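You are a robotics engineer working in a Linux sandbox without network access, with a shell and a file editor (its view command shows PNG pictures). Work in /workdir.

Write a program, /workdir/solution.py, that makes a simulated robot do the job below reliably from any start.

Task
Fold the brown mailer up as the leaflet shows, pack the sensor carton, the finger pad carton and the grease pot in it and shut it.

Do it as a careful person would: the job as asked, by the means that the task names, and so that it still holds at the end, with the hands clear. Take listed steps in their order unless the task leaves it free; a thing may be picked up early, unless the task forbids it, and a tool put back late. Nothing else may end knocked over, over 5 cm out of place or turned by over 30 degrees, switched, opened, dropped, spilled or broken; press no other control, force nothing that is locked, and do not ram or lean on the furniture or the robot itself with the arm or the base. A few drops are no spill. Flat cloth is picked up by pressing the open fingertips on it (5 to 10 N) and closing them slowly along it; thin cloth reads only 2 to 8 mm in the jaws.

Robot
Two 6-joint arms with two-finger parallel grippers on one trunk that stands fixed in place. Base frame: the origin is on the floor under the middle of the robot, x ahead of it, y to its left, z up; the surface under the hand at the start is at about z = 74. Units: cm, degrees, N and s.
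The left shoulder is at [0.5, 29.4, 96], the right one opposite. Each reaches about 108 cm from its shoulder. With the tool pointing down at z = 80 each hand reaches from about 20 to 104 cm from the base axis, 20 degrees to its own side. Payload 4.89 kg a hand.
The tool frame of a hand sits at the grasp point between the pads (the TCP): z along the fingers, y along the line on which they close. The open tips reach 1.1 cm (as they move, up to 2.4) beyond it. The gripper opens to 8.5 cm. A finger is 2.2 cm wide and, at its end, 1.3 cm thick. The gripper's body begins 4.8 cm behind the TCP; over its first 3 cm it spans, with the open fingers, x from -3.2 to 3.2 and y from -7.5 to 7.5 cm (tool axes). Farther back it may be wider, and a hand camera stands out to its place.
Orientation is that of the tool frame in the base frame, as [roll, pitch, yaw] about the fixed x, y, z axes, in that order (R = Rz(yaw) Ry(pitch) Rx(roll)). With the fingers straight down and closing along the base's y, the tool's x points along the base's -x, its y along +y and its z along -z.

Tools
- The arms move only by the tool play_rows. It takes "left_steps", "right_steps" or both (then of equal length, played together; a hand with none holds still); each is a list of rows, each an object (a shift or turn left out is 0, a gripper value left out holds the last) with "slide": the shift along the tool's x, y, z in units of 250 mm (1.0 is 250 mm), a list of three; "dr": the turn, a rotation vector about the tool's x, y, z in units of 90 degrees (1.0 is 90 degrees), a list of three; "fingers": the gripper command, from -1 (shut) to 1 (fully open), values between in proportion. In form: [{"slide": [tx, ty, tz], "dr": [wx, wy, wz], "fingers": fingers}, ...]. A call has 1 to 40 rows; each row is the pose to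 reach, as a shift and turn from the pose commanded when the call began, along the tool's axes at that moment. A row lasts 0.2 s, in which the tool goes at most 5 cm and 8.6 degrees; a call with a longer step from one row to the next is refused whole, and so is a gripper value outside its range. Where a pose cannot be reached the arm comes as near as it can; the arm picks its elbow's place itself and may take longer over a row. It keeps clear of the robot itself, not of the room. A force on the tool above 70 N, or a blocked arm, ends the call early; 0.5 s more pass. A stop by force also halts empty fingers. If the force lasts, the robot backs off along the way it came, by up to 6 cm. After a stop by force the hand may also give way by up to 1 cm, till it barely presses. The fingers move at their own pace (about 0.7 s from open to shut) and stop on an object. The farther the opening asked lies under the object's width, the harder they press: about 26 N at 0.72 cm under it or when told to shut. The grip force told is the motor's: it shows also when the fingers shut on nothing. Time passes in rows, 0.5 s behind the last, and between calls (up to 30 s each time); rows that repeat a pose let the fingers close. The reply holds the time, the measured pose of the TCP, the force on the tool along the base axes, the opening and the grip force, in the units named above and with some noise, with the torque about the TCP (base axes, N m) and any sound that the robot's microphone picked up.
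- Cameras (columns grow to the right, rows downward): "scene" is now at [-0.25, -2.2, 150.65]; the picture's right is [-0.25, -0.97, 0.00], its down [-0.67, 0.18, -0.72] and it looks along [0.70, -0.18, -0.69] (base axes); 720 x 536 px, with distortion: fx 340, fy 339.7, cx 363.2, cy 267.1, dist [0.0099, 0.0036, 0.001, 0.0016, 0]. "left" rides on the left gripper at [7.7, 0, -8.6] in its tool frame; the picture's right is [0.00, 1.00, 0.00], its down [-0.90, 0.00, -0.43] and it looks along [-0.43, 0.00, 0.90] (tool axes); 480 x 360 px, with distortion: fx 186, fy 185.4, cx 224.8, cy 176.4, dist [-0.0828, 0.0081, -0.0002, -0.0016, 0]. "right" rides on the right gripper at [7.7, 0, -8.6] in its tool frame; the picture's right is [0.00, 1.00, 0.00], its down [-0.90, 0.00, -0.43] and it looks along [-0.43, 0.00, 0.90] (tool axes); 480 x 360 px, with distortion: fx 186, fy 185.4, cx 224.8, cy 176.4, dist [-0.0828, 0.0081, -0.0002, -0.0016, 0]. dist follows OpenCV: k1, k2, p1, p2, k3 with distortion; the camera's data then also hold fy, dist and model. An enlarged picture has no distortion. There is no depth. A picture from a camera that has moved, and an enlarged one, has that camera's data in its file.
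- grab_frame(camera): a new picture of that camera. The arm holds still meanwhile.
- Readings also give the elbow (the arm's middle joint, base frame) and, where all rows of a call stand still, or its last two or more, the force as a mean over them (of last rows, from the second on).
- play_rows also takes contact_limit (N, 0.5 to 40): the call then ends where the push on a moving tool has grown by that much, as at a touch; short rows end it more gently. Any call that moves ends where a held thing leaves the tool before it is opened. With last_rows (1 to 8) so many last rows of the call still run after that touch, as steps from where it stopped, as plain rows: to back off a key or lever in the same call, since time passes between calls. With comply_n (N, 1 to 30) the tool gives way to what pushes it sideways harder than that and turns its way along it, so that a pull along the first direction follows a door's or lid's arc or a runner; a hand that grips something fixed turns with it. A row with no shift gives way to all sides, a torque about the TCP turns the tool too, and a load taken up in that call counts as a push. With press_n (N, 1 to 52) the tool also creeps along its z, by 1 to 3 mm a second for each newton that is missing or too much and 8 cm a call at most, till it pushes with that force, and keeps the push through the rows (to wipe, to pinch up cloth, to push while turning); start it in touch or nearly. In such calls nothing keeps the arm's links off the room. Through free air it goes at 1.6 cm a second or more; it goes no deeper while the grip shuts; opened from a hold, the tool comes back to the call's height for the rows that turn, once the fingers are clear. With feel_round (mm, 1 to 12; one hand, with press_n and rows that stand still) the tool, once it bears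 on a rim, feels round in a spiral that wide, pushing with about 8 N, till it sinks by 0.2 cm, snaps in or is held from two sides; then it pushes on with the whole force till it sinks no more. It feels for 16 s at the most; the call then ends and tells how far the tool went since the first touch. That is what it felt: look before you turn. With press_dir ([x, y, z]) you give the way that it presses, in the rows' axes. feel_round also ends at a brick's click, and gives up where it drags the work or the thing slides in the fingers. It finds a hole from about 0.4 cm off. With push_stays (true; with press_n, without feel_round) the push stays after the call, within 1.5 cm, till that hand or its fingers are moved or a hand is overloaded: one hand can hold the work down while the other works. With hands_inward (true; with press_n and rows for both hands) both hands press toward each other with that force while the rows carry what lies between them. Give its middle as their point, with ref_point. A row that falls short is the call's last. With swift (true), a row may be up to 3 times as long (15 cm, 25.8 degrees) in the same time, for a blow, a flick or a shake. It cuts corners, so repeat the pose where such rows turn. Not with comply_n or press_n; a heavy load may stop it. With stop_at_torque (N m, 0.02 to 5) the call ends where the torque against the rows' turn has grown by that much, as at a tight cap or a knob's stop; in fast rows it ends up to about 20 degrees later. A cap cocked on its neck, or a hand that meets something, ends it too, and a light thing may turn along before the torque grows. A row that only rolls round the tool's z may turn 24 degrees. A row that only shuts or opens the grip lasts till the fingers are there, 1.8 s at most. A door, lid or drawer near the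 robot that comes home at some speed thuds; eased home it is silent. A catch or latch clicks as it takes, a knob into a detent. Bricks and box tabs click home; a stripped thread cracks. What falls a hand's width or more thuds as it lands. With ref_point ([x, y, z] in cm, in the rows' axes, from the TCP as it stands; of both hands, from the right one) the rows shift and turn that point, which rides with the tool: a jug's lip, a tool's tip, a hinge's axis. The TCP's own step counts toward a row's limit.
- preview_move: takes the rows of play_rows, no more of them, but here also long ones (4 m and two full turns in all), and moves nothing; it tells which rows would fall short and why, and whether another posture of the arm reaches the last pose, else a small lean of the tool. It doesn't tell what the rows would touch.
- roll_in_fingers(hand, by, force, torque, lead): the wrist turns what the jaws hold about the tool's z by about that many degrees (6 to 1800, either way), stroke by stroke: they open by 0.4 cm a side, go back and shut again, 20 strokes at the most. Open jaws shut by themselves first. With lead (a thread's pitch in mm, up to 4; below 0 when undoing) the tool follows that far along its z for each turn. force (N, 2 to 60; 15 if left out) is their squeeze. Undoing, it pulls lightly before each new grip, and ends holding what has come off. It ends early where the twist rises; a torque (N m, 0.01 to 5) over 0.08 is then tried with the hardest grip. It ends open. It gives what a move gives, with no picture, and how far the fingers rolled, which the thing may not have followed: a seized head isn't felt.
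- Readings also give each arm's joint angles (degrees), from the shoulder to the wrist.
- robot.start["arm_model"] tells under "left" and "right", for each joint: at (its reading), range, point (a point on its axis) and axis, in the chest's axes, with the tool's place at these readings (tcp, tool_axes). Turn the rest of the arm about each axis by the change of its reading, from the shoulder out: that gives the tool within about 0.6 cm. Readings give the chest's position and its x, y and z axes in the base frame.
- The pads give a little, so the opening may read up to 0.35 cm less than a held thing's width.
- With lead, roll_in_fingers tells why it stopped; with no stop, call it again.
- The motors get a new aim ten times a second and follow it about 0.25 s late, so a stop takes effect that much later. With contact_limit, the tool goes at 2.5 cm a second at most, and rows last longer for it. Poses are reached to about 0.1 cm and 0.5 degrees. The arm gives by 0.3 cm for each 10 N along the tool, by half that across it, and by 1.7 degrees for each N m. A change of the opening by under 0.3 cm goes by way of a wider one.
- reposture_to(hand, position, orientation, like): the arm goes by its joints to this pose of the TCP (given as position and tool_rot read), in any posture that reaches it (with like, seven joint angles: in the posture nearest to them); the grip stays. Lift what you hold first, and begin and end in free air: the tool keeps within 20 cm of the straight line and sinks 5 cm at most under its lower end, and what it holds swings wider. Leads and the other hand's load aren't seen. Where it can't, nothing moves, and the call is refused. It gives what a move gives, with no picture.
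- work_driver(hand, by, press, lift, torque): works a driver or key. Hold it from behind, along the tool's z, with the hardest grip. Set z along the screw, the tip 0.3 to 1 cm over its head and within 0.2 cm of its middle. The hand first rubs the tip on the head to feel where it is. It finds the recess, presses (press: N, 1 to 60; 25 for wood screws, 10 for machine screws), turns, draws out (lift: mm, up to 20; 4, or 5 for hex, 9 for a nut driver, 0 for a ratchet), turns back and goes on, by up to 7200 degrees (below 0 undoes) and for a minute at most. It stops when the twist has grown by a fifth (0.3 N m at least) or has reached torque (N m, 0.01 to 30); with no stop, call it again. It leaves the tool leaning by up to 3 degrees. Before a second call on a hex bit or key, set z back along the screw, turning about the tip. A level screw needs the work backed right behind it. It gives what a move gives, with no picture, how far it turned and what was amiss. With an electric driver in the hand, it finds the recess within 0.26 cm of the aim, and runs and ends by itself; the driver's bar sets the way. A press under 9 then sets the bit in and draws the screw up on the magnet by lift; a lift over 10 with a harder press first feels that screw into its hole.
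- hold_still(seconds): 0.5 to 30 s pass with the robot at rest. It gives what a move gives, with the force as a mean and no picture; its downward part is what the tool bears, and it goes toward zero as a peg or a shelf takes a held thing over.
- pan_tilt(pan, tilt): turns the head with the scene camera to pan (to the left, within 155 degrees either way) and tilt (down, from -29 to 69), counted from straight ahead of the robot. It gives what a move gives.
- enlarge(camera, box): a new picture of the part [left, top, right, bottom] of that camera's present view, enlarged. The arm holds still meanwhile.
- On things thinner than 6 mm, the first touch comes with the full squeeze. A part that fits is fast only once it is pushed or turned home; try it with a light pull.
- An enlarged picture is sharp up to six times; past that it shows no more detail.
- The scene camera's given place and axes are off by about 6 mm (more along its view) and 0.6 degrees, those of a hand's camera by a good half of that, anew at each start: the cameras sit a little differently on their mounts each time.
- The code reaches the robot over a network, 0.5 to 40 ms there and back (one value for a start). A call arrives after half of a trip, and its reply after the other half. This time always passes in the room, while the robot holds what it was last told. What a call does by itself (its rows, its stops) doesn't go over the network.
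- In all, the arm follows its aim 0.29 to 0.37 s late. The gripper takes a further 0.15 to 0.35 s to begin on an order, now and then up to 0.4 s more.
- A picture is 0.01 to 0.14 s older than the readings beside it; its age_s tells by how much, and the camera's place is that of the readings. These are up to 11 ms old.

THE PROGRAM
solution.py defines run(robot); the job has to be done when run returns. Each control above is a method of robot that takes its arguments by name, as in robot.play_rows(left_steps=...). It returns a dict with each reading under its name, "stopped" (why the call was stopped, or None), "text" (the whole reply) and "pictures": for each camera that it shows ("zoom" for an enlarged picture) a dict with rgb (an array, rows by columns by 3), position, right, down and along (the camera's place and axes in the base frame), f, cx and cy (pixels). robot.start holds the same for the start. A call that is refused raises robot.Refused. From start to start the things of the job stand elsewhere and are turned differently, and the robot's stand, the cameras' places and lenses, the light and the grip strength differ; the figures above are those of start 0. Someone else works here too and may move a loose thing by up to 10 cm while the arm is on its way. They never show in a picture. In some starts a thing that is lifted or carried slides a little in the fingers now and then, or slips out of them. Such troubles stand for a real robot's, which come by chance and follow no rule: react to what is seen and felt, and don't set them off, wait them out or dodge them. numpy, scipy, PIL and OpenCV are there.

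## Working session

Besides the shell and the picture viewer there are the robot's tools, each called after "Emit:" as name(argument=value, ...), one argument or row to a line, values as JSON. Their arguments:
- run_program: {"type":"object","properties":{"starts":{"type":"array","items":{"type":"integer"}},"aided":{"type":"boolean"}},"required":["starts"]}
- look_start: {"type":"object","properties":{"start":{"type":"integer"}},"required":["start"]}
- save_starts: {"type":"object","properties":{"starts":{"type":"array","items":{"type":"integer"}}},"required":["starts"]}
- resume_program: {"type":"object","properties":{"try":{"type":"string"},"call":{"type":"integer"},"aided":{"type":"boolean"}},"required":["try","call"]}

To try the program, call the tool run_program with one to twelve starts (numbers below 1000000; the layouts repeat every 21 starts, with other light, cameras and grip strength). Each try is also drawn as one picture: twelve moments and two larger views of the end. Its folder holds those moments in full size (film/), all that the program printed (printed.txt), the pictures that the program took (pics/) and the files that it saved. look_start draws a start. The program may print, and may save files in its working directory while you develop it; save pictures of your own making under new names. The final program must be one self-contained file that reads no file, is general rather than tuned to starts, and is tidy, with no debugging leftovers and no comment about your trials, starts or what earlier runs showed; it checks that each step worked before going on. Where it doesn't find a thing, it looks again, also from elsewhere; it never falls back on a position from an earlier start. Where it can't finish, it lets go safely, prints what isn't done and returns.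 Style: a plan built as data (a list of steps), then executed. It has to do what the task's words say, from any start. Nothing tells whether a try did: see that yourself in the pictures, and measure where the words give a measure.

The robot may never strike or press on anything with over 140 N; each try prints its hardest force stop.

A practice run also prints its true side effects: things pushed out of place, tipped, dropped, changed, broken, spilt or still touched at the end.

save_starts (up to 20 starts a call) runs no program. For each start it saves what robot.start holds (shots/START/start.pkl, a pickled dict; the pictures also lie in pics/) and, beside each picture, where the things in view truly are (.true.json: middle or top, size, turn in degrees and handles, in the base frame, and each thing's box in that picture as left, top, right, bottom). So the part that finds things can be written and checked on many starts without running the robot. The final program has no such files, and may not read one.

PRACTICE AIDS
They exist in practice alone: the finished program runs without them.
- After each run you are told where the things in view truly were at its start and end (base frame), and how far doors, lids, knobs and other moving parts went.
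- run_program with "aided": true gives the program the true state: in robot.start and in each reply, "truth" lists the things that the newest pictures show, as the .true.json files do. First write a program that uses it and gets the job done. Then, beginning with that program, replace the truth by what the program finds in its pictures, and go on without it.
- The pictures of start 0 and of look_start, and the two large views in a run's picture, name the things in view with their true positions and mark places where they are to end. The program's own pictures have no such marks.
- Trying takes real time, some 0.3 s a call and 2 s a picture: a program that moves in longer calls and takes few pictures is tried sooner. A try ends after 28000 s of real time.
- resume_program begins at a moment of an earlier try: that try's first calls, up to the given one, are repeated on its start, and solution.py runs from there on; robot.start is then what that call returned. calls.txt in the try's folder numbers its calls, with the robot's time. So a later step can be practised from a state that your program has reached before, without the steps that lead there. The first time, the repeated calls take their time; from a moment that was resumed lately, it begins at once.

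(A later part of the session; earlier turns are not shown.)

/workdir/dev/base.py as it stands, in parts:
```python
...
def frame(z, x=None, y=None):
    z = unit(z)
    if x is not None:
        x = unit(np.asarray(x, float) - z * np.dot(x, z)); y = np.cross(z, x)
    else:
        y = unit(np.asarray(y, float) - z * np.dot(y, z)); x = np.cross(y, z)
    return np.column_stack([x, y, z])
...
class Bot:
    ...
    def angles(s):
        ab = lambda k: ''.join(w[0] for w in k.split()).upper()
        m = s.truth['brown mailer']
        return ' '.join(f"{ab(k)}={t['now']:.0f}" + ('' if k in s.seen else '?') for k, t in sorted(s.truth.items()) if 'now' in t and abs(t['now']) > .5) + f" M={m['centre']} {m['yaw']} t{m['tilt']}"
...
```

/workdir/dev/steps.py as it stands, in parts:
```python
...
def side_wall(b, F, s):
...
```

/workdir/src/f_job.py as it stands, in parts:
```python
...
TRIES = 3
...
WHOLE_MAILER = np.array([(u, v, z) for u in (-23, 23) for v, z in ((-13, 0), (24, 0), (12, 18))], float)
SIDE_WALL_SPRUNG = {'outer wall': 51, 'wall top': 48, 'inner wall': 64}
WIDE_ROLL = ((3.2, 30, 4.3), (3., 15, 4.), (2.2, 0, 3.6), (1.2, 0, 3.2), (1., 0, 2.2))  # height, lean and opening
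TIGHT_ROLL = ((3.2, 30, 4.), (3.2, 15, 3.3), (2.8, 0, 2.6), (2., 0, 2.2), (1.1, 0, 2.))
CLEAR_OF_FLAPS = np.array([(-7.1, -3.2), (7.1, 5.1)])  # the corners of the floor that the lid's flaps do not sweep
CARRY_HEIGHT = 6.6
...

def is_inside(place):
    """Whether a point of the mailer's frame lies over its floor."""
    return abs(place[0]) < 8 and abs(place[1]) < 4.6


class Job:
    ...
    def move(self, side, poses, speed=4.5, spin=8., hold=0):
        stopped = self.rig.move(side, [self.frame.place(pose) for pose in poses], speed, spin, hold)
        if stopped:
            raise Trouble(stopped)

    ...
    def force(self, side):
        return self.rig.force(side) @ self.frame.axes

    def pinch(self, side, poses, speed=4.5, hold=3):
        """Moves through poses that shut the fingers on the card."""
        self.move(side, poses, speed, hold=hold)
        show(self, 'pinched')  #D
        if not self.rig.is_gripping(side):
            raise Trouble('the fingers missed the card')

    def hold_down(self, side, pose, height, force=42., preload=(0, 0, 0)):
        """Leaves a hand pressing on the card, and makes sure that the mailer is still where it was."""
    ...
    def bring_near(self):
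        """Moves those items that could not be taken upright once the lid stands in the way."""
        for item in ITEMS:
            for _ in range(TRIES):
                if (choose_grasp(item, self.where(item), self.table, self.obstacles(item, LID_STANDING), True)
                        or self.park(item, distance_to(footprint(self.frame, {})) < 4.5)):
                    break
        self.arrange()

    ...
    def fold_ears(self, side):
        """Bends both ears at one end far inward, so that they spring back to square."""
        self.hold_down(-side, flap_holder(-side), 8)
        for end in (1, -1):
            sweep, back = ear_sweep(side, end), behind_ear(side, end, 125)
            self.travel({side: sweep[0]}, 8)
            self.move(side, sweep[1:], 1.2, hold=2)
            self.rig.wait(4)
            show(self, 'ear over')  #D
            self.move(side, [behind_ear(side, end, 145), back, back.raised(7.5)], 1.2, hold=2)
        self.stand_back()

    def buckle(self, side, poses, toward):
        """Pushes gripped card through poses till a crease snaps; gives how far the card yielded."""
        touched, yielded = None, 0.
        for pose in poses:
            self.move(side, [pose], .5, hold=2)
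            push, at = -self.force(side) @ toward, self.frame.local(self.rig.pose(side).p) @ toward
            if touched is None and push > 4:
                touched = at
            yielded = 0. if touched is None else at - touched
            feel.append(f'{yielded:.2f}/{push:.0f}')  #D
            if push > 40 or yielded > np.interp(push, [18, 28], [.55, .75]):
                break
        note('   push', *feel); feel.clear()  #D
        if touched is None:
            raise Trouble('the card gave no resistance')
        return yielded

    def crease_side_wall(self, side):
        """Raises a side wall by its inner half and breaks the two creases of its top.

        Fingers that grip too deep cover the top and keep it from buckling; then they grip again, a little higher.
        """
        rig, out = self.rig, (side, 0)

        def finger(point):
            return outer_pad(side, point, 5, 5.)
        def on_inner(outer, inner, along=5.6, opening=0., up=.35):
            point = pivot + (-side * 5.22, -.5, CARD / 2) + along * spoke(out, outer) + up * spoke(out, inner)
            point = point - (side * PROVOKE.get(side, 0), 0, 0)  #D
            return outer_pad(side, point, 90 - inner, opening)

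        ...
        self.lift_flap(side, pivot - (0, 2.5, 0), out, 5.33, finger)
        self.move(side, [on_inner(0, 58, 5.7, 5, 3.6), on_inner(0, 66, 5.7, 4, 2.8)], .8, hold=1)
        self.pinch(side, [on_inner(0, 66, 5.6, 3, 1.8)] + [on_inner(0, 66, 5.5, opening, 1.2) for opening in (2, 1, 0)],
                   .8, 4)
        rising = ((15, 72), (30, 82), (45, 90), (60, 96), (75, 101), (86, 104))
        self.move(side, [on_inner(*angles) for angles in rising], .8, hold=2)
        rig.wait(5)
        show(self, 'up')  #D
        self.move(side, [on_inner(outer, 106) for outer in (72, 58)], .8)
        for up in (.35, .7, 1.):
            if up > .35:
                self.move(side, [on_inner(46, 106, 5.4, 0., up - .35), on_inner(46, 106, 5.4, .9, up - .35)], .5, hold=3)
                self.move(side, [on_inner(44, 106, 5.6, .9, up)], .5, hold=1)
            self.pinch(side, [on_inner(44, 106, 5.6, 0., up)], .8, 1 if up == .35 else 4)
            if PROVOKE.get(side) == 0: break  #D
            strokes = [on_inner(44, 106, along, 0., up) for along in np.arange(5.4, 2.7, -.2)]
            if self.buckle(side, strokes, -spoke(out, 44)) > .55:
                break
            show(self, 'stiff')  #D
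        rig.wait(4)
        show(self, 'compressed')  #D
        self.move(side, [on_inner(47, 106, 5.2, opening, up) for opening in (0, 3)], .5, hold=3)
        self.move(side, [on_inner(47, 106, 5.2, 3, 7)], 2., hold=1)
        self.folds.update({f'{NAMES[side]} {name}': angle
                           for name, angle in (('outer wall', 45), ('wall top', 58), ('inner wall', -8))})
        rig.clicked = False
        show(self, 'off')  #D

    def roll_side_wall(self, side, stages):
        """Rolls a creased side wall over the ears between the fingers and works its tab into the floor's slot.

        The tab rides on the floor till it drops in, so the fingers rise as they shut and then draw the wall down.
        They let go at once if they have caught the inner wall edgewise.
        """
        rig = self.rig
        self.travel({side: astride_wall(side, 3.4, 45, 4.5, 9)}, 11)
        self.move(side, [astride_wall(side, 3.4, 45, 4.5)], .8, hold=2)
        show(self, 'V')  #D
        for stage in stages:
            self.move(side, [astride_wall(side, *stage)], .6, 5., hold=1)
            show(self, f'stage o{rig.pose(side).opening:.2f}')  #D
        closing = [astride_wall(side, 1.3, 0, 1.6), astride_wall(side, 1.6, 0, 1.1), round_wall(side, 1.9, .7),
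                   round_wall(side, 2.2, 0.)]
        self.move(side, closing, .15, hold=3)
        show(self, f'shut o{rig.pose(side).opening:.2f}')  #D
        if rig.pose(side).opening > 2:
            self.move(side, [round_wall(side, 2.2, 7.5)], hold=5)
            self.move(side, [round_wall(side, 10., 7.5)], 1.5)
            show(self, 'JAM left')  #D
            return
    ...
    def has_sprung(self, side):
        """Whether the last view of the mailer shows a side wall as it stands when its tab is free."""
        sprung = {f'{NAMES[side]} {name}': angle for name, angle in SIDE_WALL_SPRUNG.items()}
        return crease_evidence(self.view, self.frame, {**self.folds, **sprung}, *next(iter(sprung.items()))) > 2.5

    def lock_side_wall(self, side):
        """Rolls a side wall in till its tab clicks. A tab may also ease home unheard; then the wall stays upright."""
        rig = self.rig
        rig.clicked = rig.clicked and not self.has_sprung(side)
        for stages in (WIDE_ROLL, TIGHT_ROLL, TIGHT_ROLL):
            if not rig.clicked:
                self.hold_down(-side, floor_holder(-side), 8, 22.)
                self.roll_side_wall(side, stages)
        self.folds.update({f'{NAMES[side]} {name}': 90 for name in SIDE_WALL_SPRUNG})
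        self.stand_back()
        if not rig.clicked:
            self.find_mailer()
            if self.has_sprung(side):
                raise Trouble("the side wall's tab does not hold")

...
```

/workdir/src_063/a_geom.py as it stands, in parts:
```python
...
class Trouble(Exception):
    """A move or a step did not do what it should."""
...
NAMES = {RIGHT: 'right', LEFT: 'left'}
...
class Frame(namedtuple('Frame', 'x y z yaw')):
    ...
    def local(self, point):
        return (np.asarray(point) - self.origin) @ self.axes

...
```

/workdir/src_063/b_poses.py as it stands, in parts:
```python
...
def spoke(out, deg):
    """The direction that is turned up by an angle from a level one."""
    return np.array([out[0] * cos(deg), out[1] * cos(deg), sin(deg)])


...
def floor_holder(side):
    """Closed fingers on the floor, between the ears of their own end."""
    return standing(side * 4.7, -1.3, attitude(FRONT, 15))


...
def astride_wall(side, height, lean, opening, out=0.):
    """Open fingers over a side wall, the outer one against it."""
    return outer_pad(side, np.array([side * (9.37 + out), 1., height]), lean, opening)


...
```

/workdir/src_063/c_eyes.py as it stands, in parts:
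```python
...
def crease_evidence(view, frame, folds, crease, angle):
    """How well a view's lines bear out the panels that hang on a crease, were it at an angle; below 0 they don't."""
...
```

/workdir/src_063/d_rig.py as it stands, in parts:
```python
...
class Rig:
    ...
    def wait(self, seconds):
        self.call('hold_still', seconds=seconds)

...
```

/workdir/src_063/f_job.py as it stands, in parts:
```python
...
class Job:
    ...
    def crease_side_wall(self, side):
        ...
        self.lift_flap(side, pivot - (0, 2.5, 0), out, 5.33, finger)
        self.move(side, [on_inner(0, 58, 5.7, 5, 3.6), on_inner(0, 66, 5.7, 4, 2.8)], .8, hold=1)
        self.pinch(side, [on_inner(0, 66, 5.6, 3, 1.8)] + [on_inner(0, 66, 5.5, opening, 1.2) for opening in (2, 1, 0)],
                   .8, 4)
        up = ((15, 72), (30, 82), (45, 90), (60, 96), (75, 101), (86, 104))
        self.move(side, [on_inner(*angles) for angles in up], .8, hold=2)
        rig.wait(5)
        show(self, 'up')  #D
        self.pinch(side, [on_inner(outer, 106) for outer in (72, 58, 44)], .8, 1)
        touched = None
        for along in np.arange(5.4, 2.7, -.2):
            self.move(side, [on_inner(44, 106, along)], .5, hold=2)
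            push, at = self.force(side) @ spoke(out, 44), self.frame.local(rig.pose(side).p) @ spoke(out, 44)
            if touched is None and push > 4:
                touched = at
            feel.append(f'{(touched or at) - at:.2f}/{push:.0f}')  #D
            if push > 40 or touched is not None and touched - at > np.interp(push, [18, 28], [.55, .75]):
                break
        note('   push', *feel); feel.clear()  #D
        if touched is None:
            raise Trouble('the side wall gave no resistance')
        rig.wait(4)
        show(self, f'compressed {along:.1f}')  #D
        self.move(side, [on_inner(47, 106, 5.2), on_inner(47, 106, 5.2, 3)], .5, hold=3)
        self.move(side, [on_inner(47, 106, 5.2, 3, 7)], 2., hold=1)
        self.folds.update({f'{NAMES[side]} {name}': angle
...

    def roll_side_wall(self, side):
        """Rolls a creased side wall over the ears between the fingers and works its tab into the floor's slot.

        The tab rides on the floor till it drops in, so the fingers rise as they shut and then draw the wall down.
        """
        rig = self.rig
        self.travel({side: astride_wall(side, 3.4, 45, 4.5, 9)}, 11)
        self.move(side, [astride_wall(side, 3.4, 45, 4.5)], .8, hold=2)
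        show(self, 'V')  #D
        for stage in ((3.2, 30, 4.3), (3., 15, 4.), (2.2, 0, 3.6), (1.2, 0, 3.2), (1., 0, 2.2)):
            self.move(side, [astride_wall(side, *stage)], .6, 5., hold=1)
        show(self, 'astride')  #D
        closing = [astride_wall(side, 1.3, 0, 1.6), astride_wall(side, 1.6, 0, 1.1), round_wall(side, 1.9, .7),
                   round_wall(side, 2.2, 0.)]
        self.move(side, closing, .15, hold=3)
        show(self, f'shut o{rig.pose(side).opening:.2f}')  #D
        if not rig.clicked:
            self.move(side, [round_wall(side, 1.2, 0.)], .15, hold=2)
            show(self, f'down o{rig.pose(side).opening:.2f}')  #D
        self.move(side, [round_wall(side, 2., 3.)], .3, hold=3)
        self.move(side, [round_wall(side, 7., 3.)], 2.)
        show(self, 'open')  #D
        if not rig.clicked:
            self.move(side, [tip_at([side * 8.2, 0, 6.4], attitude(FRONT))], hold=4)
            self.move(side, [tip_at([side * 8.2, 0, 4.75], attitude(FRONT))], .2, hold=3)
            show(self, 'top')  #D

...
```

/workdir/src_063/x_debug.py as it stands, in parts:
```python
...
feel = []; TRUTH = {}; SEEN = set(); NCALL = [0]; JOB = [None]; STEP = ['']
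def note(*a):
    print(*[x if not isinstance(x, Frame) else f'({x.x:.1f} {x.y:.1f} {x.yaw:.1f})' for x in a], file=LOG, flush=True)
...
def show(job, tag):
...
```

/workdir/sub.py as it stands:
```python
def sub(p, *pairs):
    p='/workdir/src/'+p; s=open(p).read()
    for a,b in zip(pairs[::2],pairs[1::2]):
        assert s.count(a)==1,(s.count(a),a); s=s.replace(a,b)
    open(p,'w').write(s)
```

```bash
cd /workdir; python3 - <<'EOF'
from sub import sub
f='f_job.py'
sub(f,'''WIDE_ROLL = ((3.2, 30, 4.3), (3., 15, 4.), (2.2, 0, 3.6), (1.2, 0, 3.2), (1., 0, 2.2))  # height, lean and opening
TIGHT_ROLL = ((3.2, 30, 4.), (3.2, 15, 3.3), (2.8, 0, 2.6), (2., 0, 2.2), (1.1, 0, 2.))
''','')
sub(f,'''        for stages in (WIDE_ROLL, TIGHT_ROLL, TIGHT_ROLL):
            if not rig.clicked:
                self.hold_down(-side, floor_holder(-side), 8, 22.)
                self.roll_side_wall(side, stages)
''','''        for _ in range(TRIES):
            if not rig.clicked:
                self.hold_down(-side, floor_holder(-side), 8, 22.)
                self.roll_side_wall(side)
''')
sub(f,'def roll_side_wall(self, side, stages):','def roll_side_wall(self, side):')
sub(f,'''        for stage in stages:
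            self.move(side, [astride_wall(side, *stage)], .6, 5., hold=1)
            show(self, f'stage o{rig.pose(side).opening:.2f}')  #D
''','''        for stage in ((3.2, 30, 4.3), (3., 15, 4.), (2.2, 0, 3.6), (1.2, 0, 3.2), (1., 0, 2.2)):
            self.move(side, [astride_wall(side, *stage)], .6, 5., hold=1)
        show(self, 'astride')  #D
''')
s=open('src/f_job.py').read()
a=s.index("    def buckle("); b=s.index("    def crease_side_wall(")
s=s[:a]+'''    def buckle(self, side, poses, toward):
        """Pushes gripped card through poses till a crease yields; gives whether it did."""
        touched = None
        for pose in poses:
            self.move(side, [pose], .5, hold=2)
            push, at = -self.force(side) @ toward, self.frame.local(self.rig.pose(side).p) @ toward
            if touched is None and push > 4:
                touched = at
            feel.append(f'{at - (touched or at):.2f}/{push:.0f}')  #D
            if touched is not None and at - touched > np.interp(push, [18, 28], [.55, .75]):
                note('   push', *feel); feel.clear()  #D
                return True
            if push > 40:
                break
        note('   push', *feel); feel.clear()  #D
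        if touched is None:
            raise Trouble('the card gave no resistance')
        return False

'''+s[b:]
a=s.index("        self.move(side, [on_inner(outer, 106) for outer in (72, 58)], .8)"); b=s.index("        rig.wait(4)\n        show(self, 'compressed')")
s=s[:a]+'''        self.pinch(side, [on_inner(outer, 106) for outer in (72, 58, 44)], .8, 1)
        for up in (.35, .7, 1.05):
            stroke = [on_inner(44, 106, along, 0., up) for along in np.arange(5.4, 2.7, -.2)]
            if self.buckle(side, stroke, -spoke(out, 44)):
                break
            show(self, 'stiff')  #D
            self.move(side, [on_inner(46, 106, 5.4, opening, up) for opening in (0, .9)], .5, hold=3)
            self.move(side, [on_inner(44, 106, 5.6, .9, up + .35)], .5, hold=1)
            self.pinch(side, [on_inner(44, 106, 5.6, 0., up + .35)], hold=4)
'''+s[b:]
open('src/f_job.py','w').write(s)
sub(f,'''        sprung = {f'{NAMES[side]} {name}': angle for name, angle in SIDE_WALL_SPRUNG.items()}
        return crease_evidence(self.view, self.frame, {**self.folds, **sprung}, *next(iter(sprung.items()))) > 2.5
''','''        folds = {**self.folds, **side_wall(side, 51, 48, 64)}
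        return any(crease_evidence(self.view, self.frame, folds, f'{NAMES[side]} outer wall', angle) > 2.5
                   for angle in (36, 41, 46, 51))
''')
sub(f,'''SIDE_WALL_SPRUNG = {'outer wall': 51, 'wall top': 48, 'inner wall': 64}
''','')
sub(f,'''        self.folds.update({f'{NAMES[side]} {name}': 90 for name in SIDE_WALL_SPRUNG})
''','''        self.folds.update(side_wall(side, 90, 90, 90))
''')
sub(f,'''        self.folds.update({f'{NAMES[side]} {name}': angle
                           for name, angle in (('outer wall', 45), ('wall top', 58), ('inner wall', -8))})
''','''        self.folds.update(side_wall(side, 45, 58, -8))
''')
sub(f,'''def is_inside(place):''','''def side_wall(side, *angles):
    """The creases of a side wall, from the floor outward, at their angles."""
    return {f'{NAMES[side]} {name}': angle for name, angle in zip(('outer wall', 'wall top', 'inner wall'), angles)}


def is_inside(place):''')
EOF
sed -n '/def buckle/,/# Packing/p' src/f_job.py | grep -v '#D$'; for r in 056 057 058 059 060 061 062; do grep -l "lid has caught" runs/${r}_*/log.txt; done | tr '\n' ' '; echo; for r in 056 057 058 059 060 061 062; do grep -l "TROUBLE stopped" runs/${r}_*/log.txt; done | tr '\n' ' '
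```

```text
    def buckle(self, side, poses, toward):
        """Pushes gripped card through poses till a crease yields; gives whether it did."""
        touched = None
        for pose in poses:
            self.move(side, [pose], .5, hold=2)
            push, at = -self.force(side) @ toward, self.frame.local(self.rig.pose(side).p) @ toward
            if touched is None and push > 4:
                touched = at
            if touched is not None and at - touched > np.interp(push, [18, 28], [.55, .75]):
                return True
            if push > 40:
                break
        if touched is None:
            raise Trouble('the card gave no resistance')
        return False

    def crease_side_wall(self, side):
        """Raises a side wall by its inner half and breaks the two creases of its top.

        Fingers that grip too deep cover the top and keep it from buckling; then they grip again, a little higher.
        """
        rig, out = self.rig, (side, 0)

        def finger(point):
            return outer_pad(side, point, 5, 5.)

        def on_inner(outer, inner, along=5.6, opening=0., up=.35):
            point = pivot + (-side * 5.22, -.5, CARD / 2) + along * spoke(out, outer) + up * spoke(out, inner)
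            return outer_pad(side, point, 90 - inner, opening)

        self.hold_down(-side, floor_holder(-side), 8, preload=(side * 4, 0, 0))
        self.travel({side: beyond_tab(side)}, 9)
        pivot = self.crease_flap(side, (side * 14.52, 0), out, 5.53, out)
        self.travel({side: finger(np.array([side * 20.8, -2.5, 2.]))}, 5)
        self.lift_flap(side, pivot - (0, 2.5, 0), out, 5.33, finger)
        self.move(side, [on_inner(0, 58, 5.7, 5, 3.6), on_inner(0, 66, 5.7, 4, 2.8)], .8, hold=1)
        self.pinch(side, [on_inner(0, 66, 5.6, 3, 1.8)] + [on_inner(0, 66, 5.5, opening, 1.2) for opening in (2, 1, 0)],
                   .8, 4)
        rising = ((15, 72), (30, 82), (45, 90), (60, 96), (75, 101), (86, 104))
        self.move(side, [on_inner(*angles) for angles in rising], .8, hold=2)
        rig.wait(5)
        self.pinch(side, [on_inner(outer, 106) for outer in (72, 58, 44)], .8, 1)
        for up in (.35, .7, 1.05):
            stroke = [on_inner(44, 106, along, 0., up) for along in np.arange(5.4, 2.7, -.2)]
            if self.buckle(side, stroke, -spoke(out, 44)):
                break
            self.move(side, [on_inner(46, 106, 5.4, opening, up) for opening in (0, .9)], .5, hold=3)
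            self.move(side, [on_inner(44, 106, 5.6, .9, up + .35)], .5, hold=1)
            self.pinch(side, [on_inner(44, 106, 5.6, 0., up + .35)], hold=4)
        rig.wait(4)
        self.move(side, [on_inner(47, 106, 5.2, opening, up) for opening in (0, 3)], .5, hold=3)
        self.move(side, [on_inner(47, 106, 5.2, 3, 7)], 2., hold=1)
        self.folds.update(side_wall(side, 45, 58, -8))
        rig.clicked = False

    def roll_side_wall(self, side):
        """Rolls a creased side wall over the ears between the fingers and works its tab into the floor's slot.

        The tab rides on the floor till it drops in, so the fingers rise as they shut and then draw the wall down.
        They let go at once if they have caught the inner wall edgewise.
        """
        rig = self.rig
        self.travel({side: astride_wall(side, 3.4, 45, 4.5, 9)}, 11)
        self.move(side, [astride_wall(side, 3.4, 45, 4.5)], .8, hold=2)
        for stage in ((3.2, 30, 4.3), (3., 15, 4.), (2.2, 0, 3.6), (1.2, 0, 3.2), (1., 0, 2.2)):
            self.move(side, [astride_wall(side, *stage)], .6, 5., hold=1)
        closing = [astride_wall(side, 1.3, 0, 1.6), astride_wall(side, 1.6, 0, 1.1), round_wall(side, 1.9, .7),
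                   round_wall(side, 2.2, 0.)]
        self.move(side, closing, .15, hold=3)
        if rig.pose(side).opening > 2:
            self.move(side, [round_wall(side, 2.2, 7.5)], hold=5)
            self.move(side, [round_wall(side, 10., 7.5)], 1.5)
            return
        if not rig.clicked:
            self.move(side, [round_wall(side, 1.2, 0.)], .15, hold=2)
        self.move(side, [round_wall(side, 2., 3.)], .3, hold=3)
        self.move(side, [round_wall(side, 7., 3.)], 2.)
        if not rig.clicked:
            self.move(side, [tip_at([side * 8.2, 0, 6.4], attitude(FRONT))], hold=4)
            self.move(side, [tip_at([side * 8.2, 0, 4.75], attitude(FRONT))], .2, hold=3)

    def has_sprung(self, side):
        """Whether the last view of the mailer shows a side wall as it stands when its tab is free."""
        folds = {**self.folds, **side_wall(side, 51, 48, 64)}
        return any(crease_evidence(self.view, self.frame, folds, f'{NAMES[side]} outer wall', angle) > 2.5
                   for angle in (36, 41, 46, 51))

    def lock_side_wall(self, side):
        """Rolls a side wall in till its tab clicks. A tab may also ease home unheard; then the wall stays upright."""
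        rig = self.rig
        rig.clicked = rig.clicked and not self.has_sprung(side)
        for _ in range(TRIES):
            if not rig.clicked:
                self.hold_down(-side, floor_holder(-side), 8, 22.)
                self.roll_side_wall(side)
        self.folds.update(side_wall(side, 90, 90, 90))
        self.stand_back()
        if not rig.clicked:
            self.find_mailer()
            if self.has_sprung(side):
                raise Trouble("the side wall's tab does not hold")

    def check_side_walls(self):
        for side in filter(self.has_sprung, NAMES):
            self.lock_side_wall(side)
            self.expect({f'{NAMES[side]} outer wall': 90})
        self.folds.update(zip(LID_CREASES, CLOSING_LID[0]))

    # Packing
runs/056_start243/log.txt runs/057_start242/log.txt runs/057_start255/log.txt runs/061_start310/log.txt runs/062_start327/log.txt 
runs/057_start242/log.txt runs/057_start259/log.txt runs/058_start264/log.txt runs/058_start270/log.txt runs/059_start272/log.txt runs/059_start276/log.txt runs/059_start287/log.txt runs/061_start303/log.txt runs/062_start327/log.txt runs/062_start329/log.txt 
```

```bash
cd /workdir; for r in 056_start243 057_start242 057_start255 061_start310 062_start327; do echo $r $(grep -c "lid has caught" runs/$r/log.txt) $(tail -1 runs/$r/printed.txt); done; ./sec 062_start327 17 19 130 | cut -c1-6000; echo; ./sec 061_start310 18 19 130 | cut -c1-4000
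```

```text
056_start243 3 The mailer is folded, packed and shut.
057_start242 4 Not done: shut the lid; square the front wall
057_start255 4 Not done: shut the lid; square the front wall
061_start310 1 The mailer is folded, packed and shut.
062_start327 1 The mailer is folded, packed and shut.
376 found 0.99 rF[0 -0 0] e[-0.02 0.22 0.1]|380 held 1.00 0.38 rF[-1 0 22]|383 pinched lo0.19|384 upright BW=89 L=2 TF=-1|385 opened TF=4|387 pinched lo0.19 TF=0|392 wing over rF[1 0 0] L=-0 RLW=148 e[-0.09 0.04 0.1]|395 pinched lF[-2 -3 0] ro0.18 lo0.19 RLW=88|401 wing over lF[-0 -1 -1] LLW=150|404 pinched ro0.18 lo0.21 LLW=89|410 held 0.94 0.25 rF[0 -1 22]|413 pinched lF[-0 0 3] lo0.18|415 tuck over L=-48 TF=121|421 found 0.98 -12 61 89 91 rF[-0 -0 0] lF[-1 -0 1] L=-21 TF=64 e[-0.00 0.07 0.1]| ex lid -15 7.4/6.1| ex tuck flap 55 3.2/2.0| ex left lid wing 85 2.1/1.3| ex right lid wing 100 1.4/0.5|425 held 0.90 0.35 rF[-1 -0 23]|427 shutting L=30|428 shutting L=48|429 shutting rF[2 -1 21]|430 shutting lF[-2 10 7] L=36 TF=82 e[-0.09 -0.19 1.5]|TROUBLE the lid has caught on something ['shut_lid:1971', 'ease:1962']|430 failed|435 found 0.68 rF[-1 0 -0] lF[1 0 -1] BW=92 L=16 TF=64 e[-0.03 0.04 0.3]| lid 89/0.69 261/0.78 297/0.70 390/1.00 286/0.98 261/0.50|436 found 1.00 86 23 64 e[-0.02 0.06 0.1]|441 held 0.94 0.43 rF[-1 -1 23]|443 shutting L=30|444 shutting L=48|445 shutting|446 shutting lF[-2 1 2] TF=69|447 shutting TF=85|448 shutting TF=100|449 shutting lF[1 -2 2] TF=117|450 shutting L=58|451 shutting lF[-1 2 1] L=66|452 shutting L=72|453 shutting rF[1 -0 22] TF=100|454 shutting L=78|455 shutting lF[1 -1 0] L=85 TF=94|456 shutting L=88 TF=91|457 shutting home lF[-1 0 0] L=91|462 found 1.00 rF[-0 1 0] e[-0.06 0.14 0.3]| covers -1 158 172 195 228 251 270 286 302 318 334 349 353 351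 lines 3.1 6.4|

501 held 0.91 0.40 lF[1 -2 23]|503 shutting L=34|504 shutting L=47|505 shutting|506 shutting rF[2 14 8] L=33 TF=82 e[0.00 -0.34 -2.7]|TROUBLE the lid has caught on something ['shut_lid:1960', 'ease:1951']|506 failed|511 found 0.68 rF[1 0 -0] lF[-0 -0 -0] L=16 TF=63 e[-0.12 0.12 -0.1]| lid 141/0.72 143/0.73 294/0.69 387/1.00 286/0.97 217/0.74|512 found 1.00 87 23 63 e[-0.11 0.13 -0.1]|517 held 0.94 0.39 lF[2 -0 22] BW=92|519 shutting L=30|520 shutting L=49|521 shutting e[-0.14 -0.02 -1.1]|522 shutting TF=70|523 shutting TF=83|524 shutting TF=102|525 shutting rF[0 -2 2] TF=119|526 shutting L=58|527 shutting L=66|528 shutting L=72|529 shutting rF[0 1 2] TF=99|530 shutting L=78|531 shutting L=84 TF=94|532 shutting rF[0 -1 1] L=89 TF=90|533 shutting home|538 found 1.00 lF[-1 -0 0] e[-0.18 0.22 -0.0]| covers -1 99 131 162 197 229 253 276 297 317 335 348 351 349 lines 3.7 6.0|
```

```bash
cd /workdir; for r in 057_start259 058_start264 058_start270 059_start272 059_start276 059_start287 061_start303 062_start327 062_start329; do echo "-- $r"; grep -B5 -A1 "TROUBLE stopped" runs/$r/log.txt | cut -c1-200 | sed -E 's/  +/ /g' | head -8; done
```

```text
-- 057_start259
== 11 lock the right side wall at call 228
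#231 593s held 0.96 0.13 lF[-1 -1 23]
#233 600s V ROW=88 RWT=67
#238 610s astride rF[-5 -0 0] RIW=64 RWT=99
#239 stop: row 2 (left hand): the force on the tool passed its limit at 70 
TROUBLE stopped in row 2 (left hand): the force on the tool passed its limit at 70 N (the readings are from after the stop); the commanded pose is now the measured one ['lock_side_wall:1736', 'roll_si
#239 611s failed rF[1 -0 4] lF[0 1 1] RIW=74 RWT=92 e[-0.04 0.30 0.0]
-- 058_start264
#161 432s held 0.95 0.30 rF[-1 3 22]
#163 439s V LIW=-14 LOW=90 LWT=79
#168 448s astride LIW=70 LWT=95
#169 stop: row 6 (left hand): the held thing left the tool; the commanded p
#170 stop: row 6 (right hand): the force on the tool passed its limit at 70
TROUBLE stopped in row 6 (right hand): the force on the tool passed its limit at 70 N (the readings are from after the stop); the commanded pose is now the measured one ['lock_side_wall:1740', 'roll_s
#170 451s failed rF[1 -1 3] lF[-0 1 4] LIW=98 LWT=82
-- 058_start270
#119 304s 42 0.21 0.3 FW=3 e[-0.10 0.08 0.9]
 bite 8.4
#123 312s 42 0.21 9.4 rF[4 -9 4] FW=36
#126 318s 50 rF[1 -5 0] FW=44
#127 stop: row 20 (left hand): the force on the tool passed its limit at 70
TROUBLE stopped in row 20 (left hand): the force on the tool passed its limit at 70 N (the readings are from after the stop); the commanded pose is now the measured one ['raise_front_wall:1637', 'move
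#127 322s failed rF[-1 -1 3] lF[2 -4 9] FW=142 LFE=-12 RFE=-12 e[-0.06 0.55 2.2]
-- 059_start272
== 11 lock the right side wall at call 256
#259 656s held 0.94 0.17 lF[2 1 22]
#261 664s V RIW=-18 ROW=86 RWT=84
#266 671s astride rF[-4 2 1] RIW=65 ROW=89 RWT=98
#267 stop: row 3 (left hand): the force on the tool passed its limit at 70 
TROUBLE stopped in row 3 (left hand): the force on the tool passed its limit at 70 N (the readings are from after the stop); the commanded pose is now the measured one ['lock_side_wall:1740', 'roll_si
#267 672s failed rF[3 1 2] lF[-0 -1 1] RIW=69 RWT=96 e[-0.05 0.12 -0.3]
-- 059_start276
== 11 lock the right side wall at call 261
#264 687s held 0.94 0.10 lF[1 0 24]
#266 694s V RIW=2 ROW=84 RWT=70
#271 702s astride rF[-3 -1 -0] RBE=89 RIW=69 ROW=89 RWT=95
#272 stop: row 3 (left hand): the force on the tool passed its limit at 70 
TROUBLE stopped in row 3 (left hand): the force on the tool passed its limit at 70 N (the readings are from after the stop); the commanded pose is now the measured one ['lock_side_wall:1740', 'roll_si
#272 703s failed rF[2 -0 2] lF[-1 -1 2] RIW=78 RWT=89
-- 059_start287
 bite 9.0
#84 214s 42 -0.07 0.2 FW=7
 bite 7.7
#88 222s 42 -0.07 2.0 lF[-0 -3 -0] FW=45 e[-0.07 0.25 -0.8]
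#91 stop: row 3 (left hand): the force on the tool passed its limit at 70 
TROUBLE stopped in row 3 (left hand): the force on the tool passed its limit at 70 N (the readings are from after the stop); the commanded pose is now the measured one ['raise_front_wall:1635', 'creas
#91 226s failed rF[-2 -0 3] lF[-0 2 2] FW=19
--
-- 061_start303
== 11 lock the right side wall at call 258
#261 622s held 0.91 0.33 lF[0 -0 22]
#263 629s V RIW=-0 ROW=85 RWT=71
#268 637s astride rF[-4 -1 0] RIW=70 ROW=89 RWT=95
#269 stop: row 12 (left hand): the force on the tool passed its limit at 70
TROUBLE stopped in row 12 (left hand): the force on the tool passed its limit at 70 N (the readings are from after the stop); the commanded pose is now the measured one ['lock_side_wall:1797', 'roll_s
#269 640s failed rF[1 -0 -1] lF[0 -0 2] RIW=103 RWT=77
-- 062_start327
== 11 lock the right side wall at call 218
#221 550s held 0.94 0.10 lF[-0 1 21]
#223 556s V RIW=-17 ROW=83 RWT=90
#228 564s astride FW=88 RBE=89 RFE=89 RIW=63 ROW=89 RWT=100
#229 stop: row 6 (left hand): the force on the tool passed its limit at 70 
TROUBLE stopped in row 6 (left hand): the force on the tool passed its limit at 70 N (the readings are from after the stop); the commanded pose is now the measured one ['lock_side_wall:1808', 'roll_si
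#229 566s failed rF[-0 -1 2] lF[1 -0 1] RIW=88 RWT=82
-- 062_start329
#88 215s held 0.87 0.35 rF[-2 1 43] BW=90 L=-37 RBE=-42
 feel -0.01/-0 -0.00/1 -0.01/3 -0.00/0
 bite 11.3
#95 227s 42 -0.24 11.7 lF[-4 -12 5] FW=36 e[0.03 0.22 -1.0]
#98 stop: row 3 (left hand): the force on the tool passed its limit at 70 
TROUBLE stopped in row 3 (left hand): the force on the tool passed its limit at 70 N (the readings are from after the stop); the commanded pose is now the measured one ['raise_front_wall:1704', 'lift_
#98 231s failed rF[-0 -3 6] lF[1 0 -0] FW=14
--
```

```bash
cd /workdir; sed -i '/PROVOKE/d' src/f_job.py; ./build; (./ot t9.py 0 2>&1 | tail -3)
```

```text
2231 lines
0 [g1 h5 in7] [s2 h5 in8] [f2 h5 in25] [s13 h7 in8] [f14 h7 in5] [g15 h7 in7] calls 373 18s
```

Emit:
run_program(
  starts=[408,425,426,427,428,429,430,431,432,433,434,435],
  aided=true,
)

```text
start 408: the program ran to its end; ended at 1269 s after 560 calls; force stops 2, the hardest at 70 N; side effects: none; picture: runs/065_start408/film.png
truly, at the start (base frame, cm): brown mailer middle [73.3, -17.4, 74.1], turned 21.0 degrees; sensor carton middle [86.5, 16.3, 75.1], turned 131.0 degrees; brown mailer inside top [73.2, -17.0, 74.2], turned 21.0 degrees; finger pad carton middle [94.0, 11.0, 75.0], turned -41.0 degrees; grease pot middle [58.9, -35.7, 75.2], turned 52.0 degrees; brown mailer left front ear middle [65.8, -28.4, 74.1], turned to -0.0 degrees (shut 90.0, open 0.0); brown mailer tuck flap middle [65.1, 3.6, 74.1], turned to -0.0 degrees (shut 90.0, open 0.0); brown mailer front wall middle [76.1, -24.5, 74.1], turned to 0.0 degrees (shut 90.0, open 0.0); brown mailer left outer wall middle [62.4, -21.6, 74.1], turned to -0.0 degrees (shut 90.0, open 0.0);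 brown mailer left wall top middle [59.8, -22.7, 74.1], turned to -0.0 degrees (shut 90.0, open 0.0); brown mailer left inner wall middle [57.2, -23.7, 74.1], turned to -0.0 degrees (shut 90.0, open 0.0); brown mailer right lid wing middle [77.2, 0.7, 74.1], turned to 0.0 degrees (shut 90.0, open 0.0); brown mailer lid middle [67.7, -3.2, 74.1], turned to -0.0 degrees (shut 90.0, open 0.0); brown mailer left back ear middle [60.3, -14.4, 74.1], turned to 0.0 degrees (shut 90.0, open 0.0); brown mailer right front ear middle [86.3, -20.4, 74.1], turned to -0.0 degrees (shut 90.0, open 0.0); brown mailer back wall middle [70.5, -10.2, 74.1], turned to -0.0 degrees (shut 90.0, open 0.0)
truly, at the end (base frame, cm): brown mailer middle [62.6, -17.9, 74.1], turned -102.0 degrees; brown mailer right wall top middle [60.8, -26.6, 79.3], turned to 88.7 degrees (shut 90.0, open 0.0); brown mailer right outer wall middle [60.8, -26.8, 76.7], turned to 89.5 degrees (shut 90.0, open 0.0); shallow arm cover middle [70.0, 62.9, 76.3], turned -135.0 degrees; brown mailer right lid wing middle [60.8, -26.0, 77.2], turned to 88.8 degrees (shut 90.0, open 0.0); brown mailer right inner wall middle [60.9, -26.3, 76.8], turned to 90.5 degrees (shut 90.0, open 0.0); brown mailer lid middle [62.6, -17.9, 79.1], turned to 90.8 degrees (shut 90.0, open 0.0); brown mailer front wall middle [57.6, -16.8, 76.7], turned to 89.0 degrees (shut 90.0, open 0.0); brown mailer tuck flap middle [57.8, -16.9, 76.6], turned to 88.8 degrees (shut 90.0, open 0.0); masking tape middle [78.0, -66.3, 75.2], turned -135.0 degrees
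truly, parts that move: brown mailer left front ear turns from 90 (shut) to 0 (open) degrees: -0 at the start, -68.5 to 152.5 on the way, 89.4 at the end; brown mailer tuck flap turns from 90 (shut) to 0 (open) degrees: -0 at the start, -1.1 to 139.8 on the way, 88.8 at the end; brown mailer front wall turns from 90 (shut) to 0 (open) degrees: 0 at the start, 0 to 160.1 on the way, 89 at the end; brown mailer left outer wall turns from 90 (shut) to 0 (open) degrees: -0 at the start, -0.3 to 90.4 on the way, 89.5 at the end; brown mailer left wall top turns from 90 (shut) to 0 (open) degrees: -0 at the start, -0 to 102.7 on the way, 89.2 at the end; brown mailer left inner wall turns from 90 (shut) to 0 (open) degrees: -0 at the start, -40.3 to 107.6 on the way, 90 at the end; brown mailer right lid wing turns from 90 (shut) to 0 (open) degrees: 0 at the start, 0 to 148.4 on the way, 88.8 at the end; brown mailer lid turns from 90 (shut) to 0 (open) degrees: -0 at the start, -74.6 to 90.9 on the way, 90.8 at the end
Trying to lock the right side wall: stopped in row 3 (left hand): the force on the tool passed its limit at 70 N (the readings are from after the stop); the commanded pose is now the measured one.
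Trying to lock the right side wall: stopped in row 3 (left hand): the force on the tool passed its limit at 70 N (the readings are from after the stop); the commanded pose is now the measured one.
The mailer is folded, packed and shut.

start 425: the program ran to its end; ended at 1062 s after 440 calls; force stops 0; side effects: none; picture: runs/065_start425/film.png
truly, at the start (base frame, cm): brown mailer middle [71.0, -1.5, 74.1], turned -127.0 degrees; sensor carton middle [86.0, 23.7, 75.1], turned -8.0 degrees; brown mailer inside top [71.3, -1.7, 74.2], turned -127.0 degrees; finger pad carton middle [95.9, 13.8, 75.0], turned 74.0 degrees; grease pot middle [49.4, -12.4, 75.2], turned -27.0 degrees; brown mailer right inner wall middle [60.7, -15.4, 74.1], turned to -0.0 degrees (shut 90.0, open 0.0); brown mailer right wall top middle [62.3, -13.1, 74.1], turned to -0.0 degrees (shut 90.0, open 0.0); brown mailer right front ear middle [58.3, -5.9, 74.1], turned to -0.0 degrees (shut 90.0, open 0.0); brown mailer right outer wall middle [64.0, -10.9, 74.1], turned to -0.0 degrees (shut 90.0, open 0.0); brown mailer right back ear middle [70.4, -14.8, 74.1], turned to 0.0 degrees (shut 90.0, open 0.0); brown mailer left front ear middle [71.5, 11.9, 74.1], turned to -0.0 degrees (shut 90.0, open 0.0); brown mailer left inner wall middle [81.2, 12.4, 74.1], turned to -0.0 degrees (shut 90.0, open 0.0); brown mailer front wall middle [64.8, 3.1, 74.1], turned to 0.0 degrees (shut 90.0, open 0.0); brown mailer left wall top middle [79.6, 10.2, 74.1], turned to -0.0 degrees (shut 90.0, open 0.0); brown mailer right lid wing middle [77.3, -18.8, 74.1], turned to 0.0 degrees (shut 90.0, open 0.0); brown mailer left outer wall middle [77.9, 7.9, 74.1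], turned to -0.0 degrees (shut 90.0, open 0.0)
truly, at the end (base frame, cm): brown mailer middle [60.5, -10.0, 74.1], turned -99.0 degrees; shallow arm cover middle [66.5, 66.5, 76.3], turned -135.0 degrees; masking tape middle [74.5, -62.7, 75.2], turned -135.0 degrees; brown mailer right wall top middle [59.2, -18.8, 79.3], turned to 88.9 degrees (shut 90.0, open 0.0); brown mailer right front ear middle [56.2, -18.3, 76.6], turned to 89.4 degrees (shut 90.0, open 0.0); brown mailer right outer wall middle [59.1, -19.0, 76.7], turned to 89.5 degrees (shut 90.0, open 0.0); brown mailer right lid wing middle [59.1, -18.2, 77.2], turned to 88.8 degrees (shut 90.0, open 0.0); brown mailer right inner wall middle [59.2, -18.5, 76.8], turned to 90.3 degrees (shut 90.0, open 0.0)
truly, parts that move: brown mailer right inner wall turns from 90 (shut) to 0 (open) degrees: -0 at the start, -34.4 to 103.6 on the way, 90.3 at the end; brown mailer right wall top turns from 90 (shut) to 0 (open) degrees: -0 at the start, -0 to 102.1 on the way, 88.9 at the end; brown mailer right front ear turns from 90 (shut) to 0 (open) degrees: -0 at the start, -56.5 to 164.6 on the way, 89.4 at the end; brown mailer right outer wall turns from 90 (shut) to 0 (open) degrees: -0 at the start, -0.3 to 89.6 on the way, 89.5 at the end; brown mailer right back ear turns from 90 (shut) to 0 (open) degrees: 0 at the start, -41.5 to 149.4 on the way, 89.5 at the end; brown mailer left front ear turns from 90 (shut) to 0 (open) degrees: -0 at the start, -56.5 to 158.5 on the way, 89.4 at the end; brown mailer left inner wall turns from 90 (shut) to 0 (open) degrees: -0 at the start, -47.7 to 93 on the way, 90.5 at the end; brown mailer front wall turns from 90 (shut) to 0 (open) degrees: 0 at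 the start, 0 to 156.7 on the way, 87.3 at the end
The mailer is folded, packed and shut.

start 426: the program ran to its end; ended at 1103 s after 455 calls; force stops 0; side effects: none; picture: runs/065_start426/film.png
truly, at the start (base frame, cm): brown mailer middle [72.5, -5.3, 74.1], turned 172.0 degrees; sensor carton middle [95.1, 15.4, 75.1], turned 89.0 degrees; brown mailer inside top [72.4, -5.7, 74.2], turned 172.0 degrees; finger pad carton middle [99.5, -0.2, 75.0], turned 82.0 degrees; grease pot middle [52.8, -28.8, 75.2], turned 169.0 degrees; brown mailer tuck flap middle [69.4, -27.7, 74.1], turned to -0.0 degrees (shut 90.0, open 0.0); brown mailer lid middle [70.4, -20.5, 74.1], turned to -0.0 degrees (shut 90.0, open 0.0); brown mailer right lid wing middle [60.3, -19.2, 74.1], turned to 0.0 degrees (shut 90.0, open 0.0); brown mailer left lid wing middle [80.4, -22.0, 74.1], turned to 0.0 degrees (shut 90.0, open 0.0); brown mailer right front ear middle [62.6, 3.7, 74.1], turned to -0.0 degrees (shut 90.0, open 0.0); brown mailer back wall middle [71.4, -13.0, 74.1], turned to -0.0 degrees (shut 90.0, open 0.0); brown mailer right inner wall middle [55.4, -2.9, 74.1], turned to -0.0 degrees (shut 90.0, open 0.0); brown mailer right back ear middle [60.5, -11.3, 74.1], turned to 0.0 degrees (shut 90.0, open 0.0); brown mailer right wall top middle [58.1, -3.3, 74.1], turned to -0.0 degrees (shut 90.0, open 0.0); brown mailer left back ear middle [82.4, -14.3, 74.1], turned to 0.0 degrees (shut 90.0, open 0.0); brown mailer right outer wall middle [60.9, -3.7, 74.1], turned to -0.0 degrees (shut 90.0, open 0.0)
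truly, at the end (base frame, cm): brown mailer middle [62.2, -15.1, 74.1], turned -105.0 degrees; brown mailer right wall top middle [60.0, -23.7, 79.3], turned to 91.5 degrees (shut 90.0, open 0.0); shallow arm cover middle [70.0, 62.9, 76.3], turned -135.0 degrees; brown mailer right outer wall middle [59.9, -23.9, 76.7], turned to 89.5 degrees (shut 90.0, open 0.0); brown mailer right lid wing middle [60.0, -23.1, 77.2], turned to 88.8 degrees (shut 90.0, open 0.0); brown mailer right inner wall middle [60.1, -23.4, 76.8], turned to 87.7 degrees (shut 90.0, open 0.0)
truly, parts that move: brown mailer tuck flap turns from 90 (shut) to 0 (open) degrees: -0 at the start, -2.7 to 140 on the way, 88.8 at the end; brown mailer lid turns from 90 (shut) to 0 (open) degrees: -0 at the start, -72.7 to 90.9 on the way, 90.7 at the end; brown mailer right lid wing turns from 90 (shut) to 0 (open) degrees: 0 at the start, 0 to 148.1 on the way, 88.8 at the end; brown mailer left lid wing turns from 90 (shut) to 0 (open) degrees: 0 at the start, 0 to 150.3 on the way, 89.1 at the end; brown mailer right front ear turns from 90 (shut) to 0 (open) degrees: -0 at the start, -57.9 to 158.3 on the way, 89.4 at the end; brown mailer back wall turns from 90 (shut) to 0 (open) degrees: -0 at the start, -0 to 162 on the way, 91.5 at the end; brown mailer right inner wall turns from 90 (shut) to 0 (open) degrees: -0 at the start, -36.5 to 95.6 on the way, 87.7 at the end; brown mailer right back ear turns from 90 (shut) to 0 (open) degrees: 0 at the start, -41.8 to 152.1 on the way, 89.5 at the end
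The mailer is folded, packed and shut.

start 427: the program ran to its end; ended at 1156 s after 472 calls; force stops 1, the hardest at 70 N; side effects: none; picture: runs/065_start427/film.png
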